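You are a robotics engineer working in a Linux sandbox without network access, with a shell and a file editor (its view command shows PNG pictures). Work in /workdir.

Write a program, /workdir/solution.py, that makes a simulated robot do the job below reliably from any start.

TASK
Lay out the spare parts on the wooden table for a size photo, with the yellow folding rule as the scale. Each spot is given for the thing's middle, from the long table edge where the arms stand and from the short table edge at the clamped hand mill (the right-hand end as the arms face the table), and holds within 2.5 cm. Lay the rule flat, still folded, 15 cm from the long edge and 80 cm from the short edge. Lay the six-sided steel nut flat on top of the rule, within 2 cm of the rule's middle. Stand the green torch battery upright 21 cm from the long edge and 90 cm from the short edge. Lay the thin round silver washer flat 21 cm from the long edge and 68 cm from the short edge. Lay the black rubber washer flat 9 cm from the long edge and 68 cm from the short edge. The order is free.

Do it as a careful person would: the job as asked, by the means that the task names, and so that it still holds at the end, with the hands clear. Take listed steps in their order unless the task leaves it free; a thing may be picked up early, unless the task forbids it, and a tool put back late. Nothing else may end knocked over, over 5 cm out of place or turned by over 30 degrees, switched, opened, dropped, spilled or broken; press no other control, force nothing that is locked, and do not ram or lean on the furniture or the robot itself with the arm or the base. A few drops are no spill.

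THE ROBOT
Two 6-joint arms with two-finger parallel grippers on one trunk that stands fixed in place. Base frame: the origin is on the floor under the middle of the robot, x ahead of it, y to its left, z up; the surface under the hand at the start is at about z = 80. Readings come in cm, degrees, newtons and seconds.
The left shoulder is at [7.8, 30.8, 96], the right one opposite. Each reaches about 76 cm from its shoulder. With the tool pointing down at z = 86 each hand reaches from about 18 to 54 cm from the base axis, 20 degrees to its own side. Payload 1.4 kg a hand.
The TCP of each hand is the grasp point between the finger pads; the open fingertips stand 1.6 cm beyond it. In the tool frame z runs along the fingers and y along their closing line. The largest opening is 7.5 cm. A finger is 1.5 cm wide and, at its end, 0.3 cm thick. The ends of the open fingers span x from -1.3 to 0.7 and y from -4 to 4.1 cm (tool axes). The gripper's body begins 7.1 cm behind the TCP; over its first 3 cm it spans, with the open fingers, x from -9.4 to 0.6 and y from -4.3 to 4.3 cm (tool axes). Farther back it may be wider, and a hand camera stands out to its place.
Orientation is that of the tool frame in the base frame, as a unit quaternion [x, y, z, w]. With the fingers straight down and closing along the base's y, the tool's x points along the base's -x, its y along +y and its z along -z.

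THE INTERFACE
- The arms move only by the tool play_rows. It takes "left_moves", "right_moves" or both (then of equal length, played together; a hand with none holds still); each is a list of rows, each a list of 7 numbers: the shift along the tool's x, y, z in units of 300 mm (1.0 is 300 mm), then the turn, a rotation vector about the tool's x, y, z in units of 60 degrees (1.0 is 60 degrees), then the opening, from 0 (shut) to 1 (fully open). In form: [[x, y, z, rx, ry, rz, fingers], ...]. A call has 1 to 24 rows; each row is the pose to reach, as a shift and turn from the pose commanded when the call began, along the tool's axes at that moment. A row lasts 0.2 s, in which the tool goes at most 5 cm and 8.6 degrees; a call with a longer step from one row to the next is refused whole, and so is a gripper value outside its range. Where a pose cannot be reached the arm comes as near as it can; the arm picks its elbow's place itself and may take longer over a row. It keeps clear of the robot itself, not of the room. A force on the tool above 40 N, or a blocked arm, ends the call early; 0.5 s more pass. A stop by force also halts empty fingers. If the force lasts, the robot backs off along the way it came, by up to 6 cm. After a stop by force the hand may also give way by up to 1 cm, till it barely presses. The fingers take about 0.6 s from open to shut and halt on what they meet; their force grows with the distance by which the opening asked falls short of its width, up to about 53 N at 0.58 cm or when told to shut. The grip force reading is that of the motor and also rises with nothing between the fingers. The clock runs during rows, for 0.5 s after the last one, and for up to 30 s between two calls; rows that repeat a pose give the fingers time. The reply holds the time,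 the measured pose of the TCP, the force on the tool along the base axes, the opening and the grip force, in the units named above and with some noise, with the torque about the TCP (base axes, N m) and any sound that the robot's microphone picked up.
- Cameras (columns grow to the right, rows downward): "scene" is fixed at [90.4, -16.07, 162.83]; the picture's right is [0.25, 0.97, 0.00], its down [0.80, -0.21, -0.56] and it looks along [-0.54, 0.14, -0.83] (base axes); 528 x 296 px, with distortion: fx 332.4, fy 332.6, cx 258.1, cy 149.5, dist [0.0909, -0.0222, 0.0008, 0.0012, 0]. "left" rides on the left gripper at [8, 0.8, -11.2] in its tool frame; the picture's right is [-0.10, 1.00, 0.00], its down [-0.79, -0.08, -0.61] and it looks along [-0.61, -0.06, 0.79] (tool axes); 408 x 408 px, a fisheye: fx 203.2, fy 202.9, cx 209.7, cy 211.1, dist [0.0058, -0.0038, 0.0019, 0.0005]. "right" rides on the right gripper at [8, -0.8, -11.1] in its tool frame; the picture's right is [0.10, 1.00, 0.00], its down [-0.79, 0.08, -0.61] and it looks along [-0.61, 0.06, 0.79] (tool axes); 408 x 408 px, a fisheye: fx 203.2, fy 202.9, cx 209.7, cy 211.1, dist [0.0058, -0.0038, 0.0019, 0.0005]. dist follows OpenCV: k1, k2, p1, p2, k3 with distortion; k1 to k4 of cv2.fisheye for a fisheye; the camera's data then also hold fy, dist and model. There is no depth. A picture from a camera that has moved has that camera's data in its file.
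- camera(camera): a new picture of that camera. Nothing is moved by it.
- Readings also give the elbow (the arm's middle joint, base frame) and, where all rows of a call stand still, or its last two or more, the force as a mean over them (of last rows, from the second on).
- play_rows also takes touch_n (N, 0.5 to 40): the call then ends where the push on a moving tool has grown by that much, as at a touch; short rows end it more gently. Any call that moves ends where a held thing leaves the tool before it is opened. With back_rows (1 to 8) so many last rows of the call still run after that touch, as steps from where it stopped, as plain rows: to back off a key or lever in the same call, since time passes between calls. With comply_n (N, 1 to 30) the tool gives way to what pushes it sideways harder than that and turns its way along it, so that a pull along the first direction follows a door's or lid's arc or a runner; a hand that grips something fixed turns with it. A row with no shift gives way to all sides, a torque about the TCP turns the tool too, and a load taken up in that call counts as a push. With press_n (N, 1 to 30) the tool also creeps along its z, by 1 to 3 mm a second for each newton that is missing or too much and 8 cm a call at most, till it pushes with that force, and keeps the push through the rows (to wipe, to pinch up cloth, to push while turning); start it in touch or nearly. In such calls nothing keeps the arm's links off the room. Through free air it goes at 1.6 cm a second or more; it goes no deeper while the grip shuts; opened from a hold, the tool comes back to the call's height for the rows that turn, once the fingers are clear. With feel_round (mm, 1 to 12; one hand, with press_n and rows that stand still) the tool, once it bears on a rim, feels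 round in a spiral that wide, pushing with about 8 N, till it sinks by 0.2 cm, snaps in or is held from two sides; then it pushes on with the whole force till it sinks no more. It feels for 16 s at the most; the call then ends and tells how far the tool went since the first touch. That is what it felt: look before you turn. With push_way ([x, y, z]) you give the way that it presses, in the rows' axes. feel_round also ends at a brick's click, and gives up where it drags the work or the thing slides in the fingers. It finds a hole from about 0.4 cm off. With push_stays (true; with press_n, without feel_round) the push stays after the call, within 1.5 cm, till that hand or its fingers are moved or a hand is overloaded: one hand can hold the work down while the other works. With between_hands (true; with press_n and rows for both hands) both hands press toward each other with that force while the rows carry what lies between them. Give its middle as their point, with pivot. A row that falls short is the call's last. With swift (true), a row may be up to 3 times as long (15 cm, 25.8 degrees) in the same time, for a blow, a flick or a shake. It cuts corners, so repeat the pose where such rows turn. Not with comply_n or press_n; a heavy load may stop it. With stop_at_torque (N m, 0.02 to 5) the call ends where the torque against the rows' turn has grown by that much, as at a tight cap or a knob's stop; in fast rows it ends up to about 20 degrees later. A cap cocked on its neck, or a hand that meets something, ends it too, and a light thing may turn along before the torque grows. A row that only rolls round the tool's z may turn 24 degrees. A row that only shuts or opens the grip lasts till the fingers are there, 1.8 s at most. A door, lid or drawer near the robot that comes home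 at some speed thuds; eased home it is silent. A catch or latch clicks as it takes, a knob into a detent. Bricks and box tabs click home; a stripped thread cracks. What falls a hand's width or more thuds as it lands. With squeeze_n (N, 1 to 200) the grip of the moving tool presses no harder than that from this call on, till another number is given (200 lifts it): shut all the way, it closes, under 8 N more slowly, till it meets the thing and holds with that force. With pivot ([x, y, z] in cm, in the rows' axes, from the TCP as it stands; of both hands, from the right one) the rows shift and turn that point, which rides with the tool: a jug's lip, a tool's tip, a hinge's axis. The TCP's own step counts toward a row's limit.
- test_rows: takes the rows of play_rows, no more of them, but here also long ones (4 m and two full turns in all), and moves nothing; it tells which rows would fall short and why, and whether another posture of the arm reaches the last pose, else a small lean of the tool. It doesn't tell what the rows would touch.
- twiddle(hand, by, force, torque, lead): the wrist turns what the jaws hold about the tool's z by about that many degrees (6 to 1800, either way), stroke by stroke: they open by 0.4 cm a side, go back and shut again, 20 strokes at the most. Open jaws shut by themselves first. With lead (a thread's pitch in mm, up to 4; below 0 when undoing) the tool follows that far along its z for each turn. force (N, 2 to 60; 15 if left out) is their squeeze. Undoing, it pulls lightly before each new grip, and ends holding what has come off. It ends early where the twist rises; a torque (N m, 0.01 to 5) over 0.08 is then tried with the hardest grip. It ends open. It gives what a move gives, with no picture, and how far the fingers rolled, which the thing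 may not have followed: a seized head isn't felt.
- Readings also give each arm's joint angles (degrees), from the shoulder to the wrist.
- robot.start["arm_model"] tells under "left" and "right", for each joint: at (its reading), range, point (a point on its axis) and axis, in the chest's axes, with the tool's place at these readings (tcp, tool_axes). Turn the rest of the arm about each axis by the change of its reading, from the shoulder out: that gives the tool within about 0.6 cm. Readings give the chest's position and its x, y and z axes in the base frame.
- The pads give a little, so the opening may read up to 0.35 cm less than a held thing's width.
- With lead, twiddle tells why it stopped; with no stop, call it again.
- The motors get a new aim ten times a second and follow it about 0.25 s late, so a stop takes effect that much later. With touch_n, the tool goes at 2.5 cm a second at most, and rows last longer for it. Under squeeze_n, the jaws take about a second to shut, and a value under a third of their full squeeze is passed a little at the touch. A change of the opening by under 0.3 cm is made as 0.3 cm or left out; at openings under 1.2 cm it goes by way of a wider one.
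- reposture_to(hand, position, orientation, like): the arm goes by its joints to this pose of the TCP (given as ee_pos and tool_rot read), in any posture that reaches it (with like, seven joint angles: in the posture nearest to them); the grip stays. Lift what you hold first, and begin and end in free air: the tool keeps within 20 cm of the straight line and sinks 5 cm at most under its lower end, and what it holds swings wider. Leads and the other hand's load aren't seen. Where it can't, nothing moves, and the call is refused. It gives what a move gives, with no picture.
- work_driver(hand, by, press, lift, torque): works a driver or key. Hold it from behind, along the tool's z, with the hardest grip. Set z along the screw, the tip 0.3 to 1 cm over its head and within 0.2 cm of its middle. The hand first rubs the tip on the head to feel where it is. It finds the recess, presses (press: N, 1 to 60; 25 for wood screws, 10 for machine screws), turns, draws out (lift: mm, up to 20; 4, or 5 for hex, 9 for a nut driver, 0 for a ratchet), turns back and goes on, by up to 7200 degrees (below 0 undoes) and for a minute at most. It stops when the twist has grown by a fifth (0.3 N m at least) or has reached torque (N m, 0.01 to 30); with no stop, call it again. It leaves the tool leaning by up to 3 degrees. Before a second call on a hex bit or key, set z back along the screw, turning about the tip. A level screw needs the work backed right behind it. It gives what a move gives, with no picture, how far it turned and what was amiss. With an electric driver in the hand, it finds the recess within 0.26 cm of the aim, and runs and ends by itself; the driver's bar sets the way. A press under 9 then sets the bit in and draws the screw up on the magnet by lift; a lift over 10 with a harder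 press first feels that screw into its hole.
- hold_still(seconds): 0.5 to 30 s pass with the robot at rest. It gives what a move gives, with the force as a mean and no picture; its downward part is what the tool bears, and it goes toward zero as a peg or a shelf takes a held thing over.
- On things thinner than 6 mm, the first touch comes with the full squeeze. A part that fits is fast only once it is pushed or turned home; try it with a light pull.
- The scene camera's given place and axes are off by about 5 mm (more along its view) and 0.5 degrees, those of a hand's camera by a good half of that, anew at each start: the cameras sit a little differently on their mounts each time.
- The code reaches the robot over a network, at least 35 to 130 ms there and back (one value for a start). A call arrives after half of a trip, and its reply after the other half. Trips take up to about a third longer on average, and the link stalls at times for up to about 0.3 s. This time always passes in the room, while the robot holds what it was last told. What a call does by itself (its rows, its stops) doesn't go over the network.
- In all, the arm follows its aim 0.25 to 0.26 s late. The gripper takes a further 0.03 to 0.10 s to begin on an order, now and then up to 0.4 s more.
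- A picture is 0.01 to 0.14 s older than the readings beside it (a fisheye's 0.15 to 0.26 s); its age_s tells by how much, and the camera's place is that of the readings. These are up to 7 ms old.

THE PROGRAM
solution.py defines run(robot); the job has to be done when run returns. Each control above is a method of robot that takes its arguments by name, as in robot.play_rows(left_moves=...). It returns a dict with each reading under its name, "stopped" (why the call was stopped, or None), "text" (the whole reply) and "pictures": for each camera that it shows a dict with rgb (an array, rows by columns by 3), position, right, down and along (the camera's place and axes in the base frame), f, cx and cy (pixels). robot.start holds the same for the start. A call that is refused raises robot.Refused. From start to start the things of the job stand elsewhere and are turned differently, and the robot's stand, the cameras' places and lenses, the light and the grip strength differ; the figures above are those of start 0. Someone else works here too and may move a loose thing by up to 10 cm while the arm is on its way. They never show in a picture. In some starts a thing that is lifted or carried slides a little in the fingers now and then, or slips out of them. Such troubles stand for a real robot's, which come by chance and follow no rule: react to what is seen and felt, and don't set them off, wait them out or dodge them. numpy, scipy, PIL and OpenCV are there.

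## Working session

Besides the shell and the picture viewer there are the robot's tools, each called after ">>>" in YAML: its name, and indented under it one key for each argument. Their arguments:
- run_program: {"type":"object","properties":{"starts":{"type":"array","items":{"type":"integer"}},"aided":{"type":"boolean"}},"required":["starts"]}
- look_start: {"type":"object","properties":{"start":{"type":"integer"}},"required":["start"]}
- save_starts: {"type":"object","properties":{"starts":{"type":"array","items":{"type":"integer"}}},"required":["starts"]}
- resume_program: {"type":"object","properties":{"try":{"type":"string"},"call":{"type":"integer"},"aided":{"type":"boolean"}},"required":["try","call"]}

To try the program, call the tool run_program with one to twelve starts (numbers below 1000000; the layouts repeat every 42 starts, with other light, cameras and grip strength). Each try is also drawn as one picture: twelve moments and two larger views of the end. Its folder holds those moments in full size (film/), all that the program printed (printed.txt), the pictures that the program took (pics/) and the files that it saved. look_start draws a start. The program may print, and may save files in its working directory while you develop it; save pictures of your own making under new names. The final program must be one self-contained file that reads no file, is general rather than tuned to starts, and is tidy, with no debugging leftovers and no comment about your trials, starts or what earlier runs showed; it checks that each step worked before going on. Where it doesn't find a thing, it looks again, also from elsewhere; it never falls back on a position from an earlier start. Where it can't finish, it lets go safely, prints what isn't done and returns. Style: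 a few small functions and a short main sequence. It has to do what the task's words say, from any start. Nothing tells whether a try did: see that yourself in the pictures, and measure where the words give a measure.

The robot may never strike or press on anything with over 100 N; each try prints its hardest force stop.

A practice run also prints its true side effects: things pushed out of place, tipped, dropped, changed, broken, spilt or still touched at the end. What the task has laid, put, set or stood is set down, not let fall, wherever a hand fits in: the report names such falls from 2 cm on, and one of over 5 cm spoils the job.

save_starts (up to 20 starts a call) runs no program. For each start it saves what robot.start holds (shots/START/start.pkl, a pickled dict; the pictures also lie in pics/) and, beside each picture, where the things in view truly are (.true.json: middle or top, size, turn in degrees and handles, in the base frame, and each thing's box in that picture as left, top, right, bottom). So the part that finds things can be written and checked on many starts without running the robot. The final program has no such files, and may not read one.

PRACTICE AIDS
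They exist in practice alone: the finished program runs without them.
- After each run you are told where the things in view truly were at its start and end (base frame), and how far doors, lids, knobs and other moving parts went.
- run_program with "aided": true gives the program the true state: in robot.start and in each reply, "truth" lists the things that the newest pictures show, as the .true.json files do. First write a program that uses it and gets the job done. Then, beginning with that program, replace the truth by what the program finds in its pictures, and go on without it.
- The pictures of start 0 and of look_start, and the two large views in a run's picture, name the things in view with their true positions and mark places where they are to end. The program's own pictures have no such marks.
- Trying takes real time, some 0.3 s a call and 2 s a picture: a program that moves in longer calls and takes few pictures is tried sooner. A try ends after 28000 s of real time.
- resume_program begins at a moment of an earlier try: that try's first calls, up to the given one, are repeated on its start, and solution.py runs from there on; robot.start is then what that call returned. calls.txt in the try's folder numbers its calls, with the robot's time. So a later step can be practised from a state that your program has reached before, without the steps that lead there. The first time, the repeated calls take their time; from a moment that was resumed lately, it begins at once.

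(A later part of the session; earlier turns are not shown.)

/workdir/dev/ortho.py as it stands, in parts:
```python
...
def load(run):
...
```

```bash
cd /workdir; python3 - <<'E'
import numpy as np
# table middle, then true ends: rule, nut, battery, silver washer, rubber washer
D={32:[(77.5,2),(50.3,1.6),(50.2,1.7),(55.1,12.0),(56.0,-10.2),(44.0,-10.4)],
33:[(72.5,-8),(45.2,-8.7),(45.4,-8.8),(50.5,1.6),(50.7,-20.7),(39.3,-20.6)],
34:[(72.5,2),(45.4,2.4),(45.3,2.4),(50.6,12.4),(51.4,-10.1),(39.0,-9.9)],
35:[(72.5,-3),(45.4,-2.9),(45.6,-3.0),(50.6,7.4),(51.2,-14.9),(39.3,-14.9)],
36:[(72.5,-3),(45.2,-3.4),(44.9,-3.6),(50.7,6.5),(51.2,-15.5),(39.2,-15.4)],
37:[(77.5,-3),(50.1,-2.9),(49.8,-3.0),(55.3,7.7),(56.2,-14.8),(44.4,-14.9)],
38:[(77.5,2),(50.4,2.2),(50.4,2.3),(55.4,12.3),(56.0,-9.6),(44.1,-10.1)],
39:[(72.5,-3),(45.4,-2.9),(45.2,-2.9),(50.7,7.3),(51.0,-14.9),(39.3,-14.8)],
40:[(72.5,-3),(45.3,-2.7),(45.2,-2.9),(50.6,7.7),(51.3,-14.7),(39.1,-14.9)],
41:[(72.5,-3),(45.1,-2.9),(45.0,-3.0),(50.2,7.3),(50.9,-15.0),(39.2,-15.0)]}
for s,v in D.items():
    t,r,n,b,w,k=map(np.array,v); c=t-[42.5,80]
    print(s,np.round([np.linalg.norm(e) for e in (r-c-[15,80],n-r,b-c-[21,90],w-c-[21,68],k-c-[9,68])],2))
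E
ls runs/038_start41; head -5 runs/038_start41/calls.txt | cut -c1-250; grep -ic "left the tool\|stopped\|thud" runs/038_start*/calls.txt; cat runs/038_start*/printed.txt | sort | uniq -c
```

```text
32 [0.5  0.14 0.9  0.2  0.4 ]
33 [0.73 0.22 0.64 0.76 0.67]
34 [0.57 0.1  0.57 0.41 0.1 ]
35 [0.41 0.22 0.57 0.22 0.32]
36 [0.45 0.36 0.58 0.54 0.45]
37 [0.14 0.32 0.99 0.28 0.41]
38 [0.45 0.1  0.67 0.4  0.14]
39 [0.41 0.2  0.42 0.1  0.36]
40 [0.42 0.22 0.81 0.42 0.14]
41 [0.14 0.14 0.85 0.1  0.2 ]
calls.txt
film
film.png
pics
printed.txt
solution.py
1 0.8 s reposture_to
2 2.2 s play_rows
3 2.9 s reposture_to
4 5.3 s play_rows
5 6.3 s hold_still
runs/038_start32/calls.txt:0
runs/038_start33/calls.txt:0
runs/038_start34/calls.txt:0
runs/038_start35/calls.txt:0
runs/038_start36/calls.txt:0
runs/038_start37/calls.txt:0
runs/038_start38/calls.txt:0
runs/038_start39/calls.txt:0
runs/038_start40/calls.txt:0
runs/038_start41/calls.txt:0
     10 All five things are in place.
```

View /workdir/runs/038_start41/film.png

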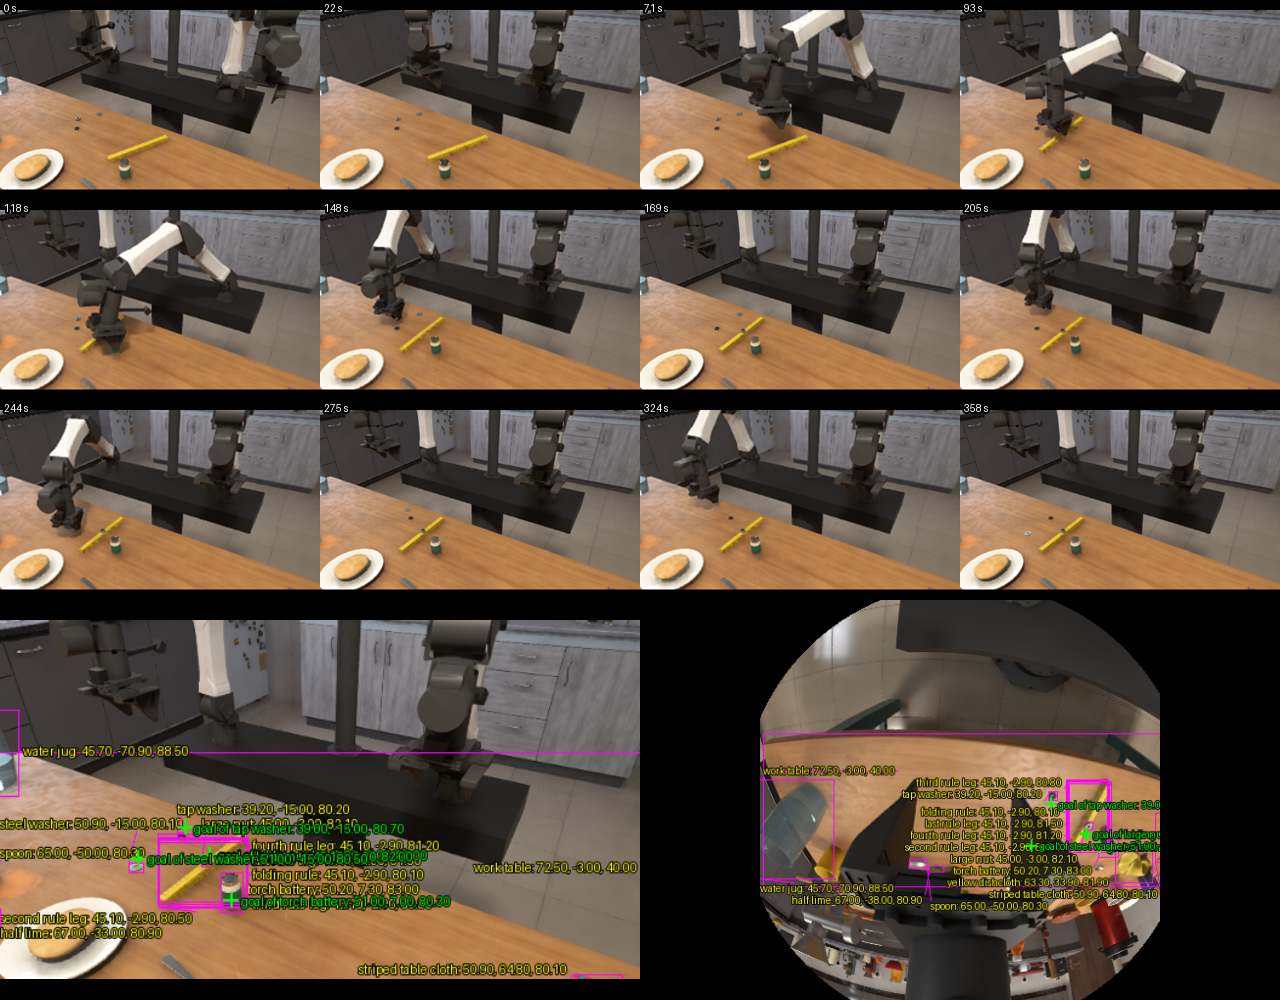

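```bash
cd /workdir; python3 - <<'E'
import glob,itertools
for d in sorted(glob.glob('runs/038_start*')):
    n=[l.split()[3] for l in open(d+'/calls.txt') if len(l.split())>3]
    r=[len(list(g)) for k,g in itertools.groupby(n) if k=='play_rows']
    print(d[5:],'pinch-and-carry runs:',[x for x in r if x>=8],'reposture',n.count('reposture_to'))
E
cmp solution.py runs/038_start41/solution.py && echo "solution.py is the tested file"
```

```text
038_start32 pinch-and-carry runs: [14, 14, 15, 16, 14] reposture 2
038_start33 pinch-and-carry runs: [14, 15, 17, 16, 13] reposture 2
038_start34 pinch-and-carry runs: [13, 15, 17, 15, 14] reposture 2
038_start35 pinch-and-carry runs: [13, 14, 15, 18, 13] reposture 2
038_start36 pinch-and-carry runs: [13, 14, 16, 18, 14] reposture 2
038_start37 pinch-and-carry runs: [14, 16, 16, 12, 16] reposture 2
038_start38 pinch-and-carry runs: [15, 16, 16, 12, 14] reposture 2
038_start39 pinch-and-carry runs: [14, 14, 16, 16, 14] reposture 2
038_start40 pinch-and-carry runs: [15, 16, 16, 18, 13] reposture 2
038_start41 pinch-and-carry runs: [15, 13, 12, 13, 13, 16] reposture 2
solution.py is the tested file
```

View /workdir/runs/038_start37/film.png

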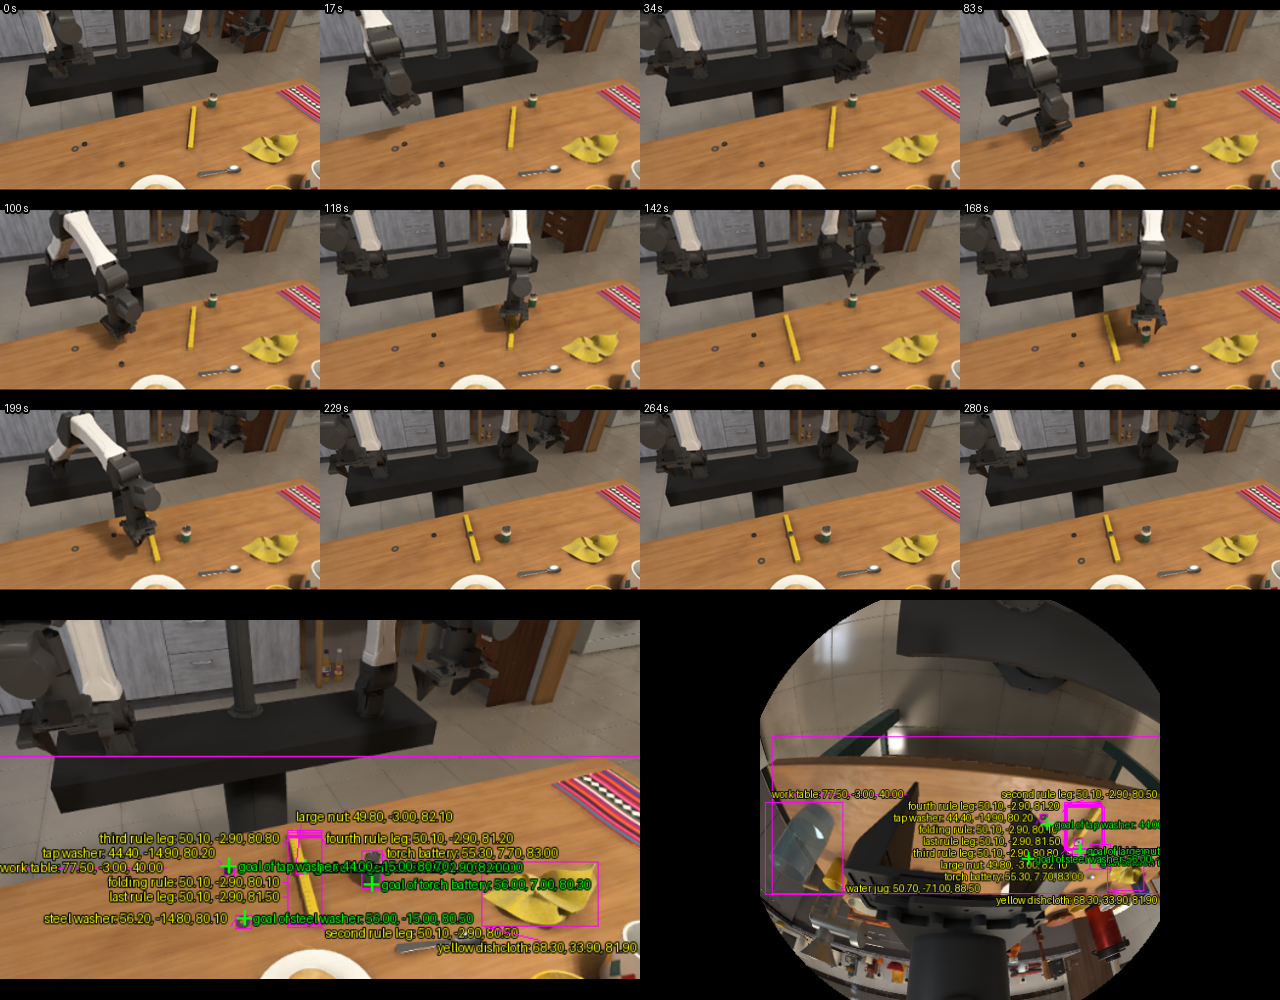

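```bash
cd /workdir; python3 - <<'E'
import glob,json,cv2,numpy as np
fs=sorted(glob.glob('runs/038_start41/pics/*scene.png')); print([f.split('/')[-1] for f in fs]); tiles=[]
for f in fs:
    p=json.load(open(f[:-4]+'.json')); im=cv2.imread(f)
    axes=np.array([p['right'],p['down'],p['along']]).T
    x,y=np.meshgrid(np.arange(58,29,-.1),np.arange(14,-34,-.1),indexing='ij')
    l=(np.dstack([x,y,np.full_like(x,80.)])-p['position'])@axes
    t=cv2.remap(im,np.float32(l[...,:2]/l[...,2:]*p['f']+[p['cx'],p['cy']]),None,cv2.INTER_CUBIC)
    cv2.putText(t,f.split('/')[-1],(4,16),0,.55,(255,255,255),1); tiles.append(t)
while len(tiles)%3: tiles.append(tiles[0]*0)
cv2.imwrite('v/start41_overviews.png',np.vstack([np.hstack(tiles[i:i+3]) for i in range(0,len(tiles),3)]))
E
```

```text
['000_scene.png', '142_scene.png', '155_scene.png', '182_scene.png', '195_scene.png', '222_scene.png', '235_scene.png', '248_scene.png', '264_scene.png', '294_scene.png', '306_scene.png']
```

View /workdir/v/start41_overviews.png

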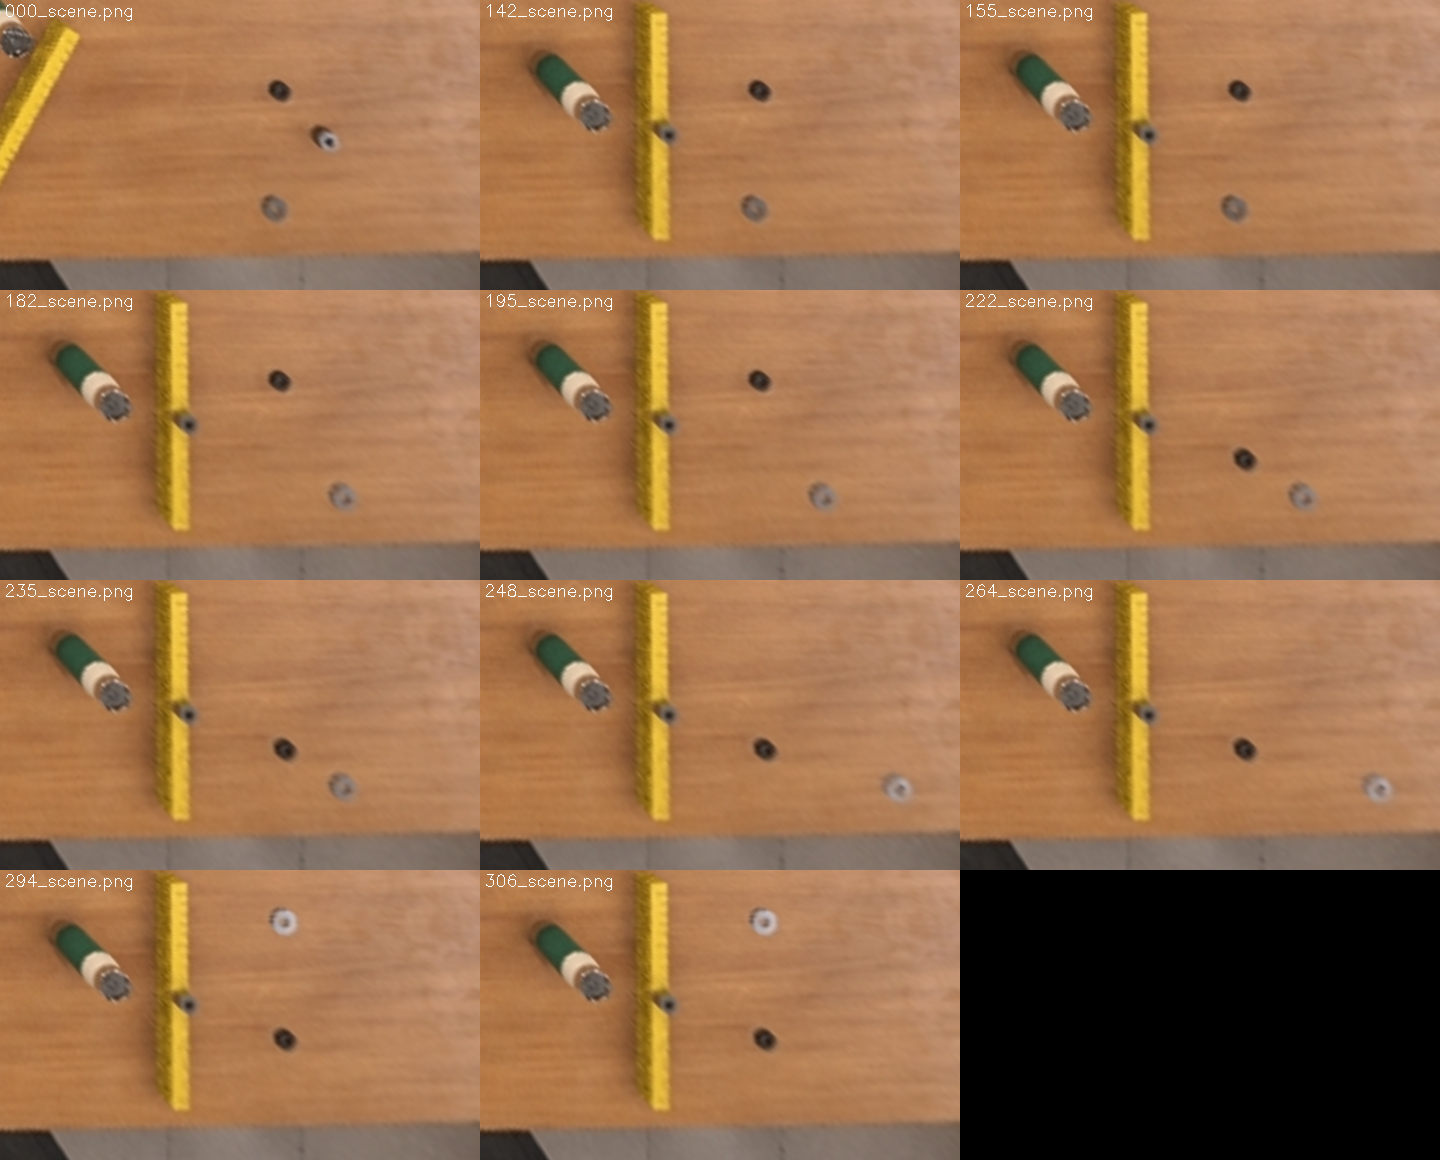

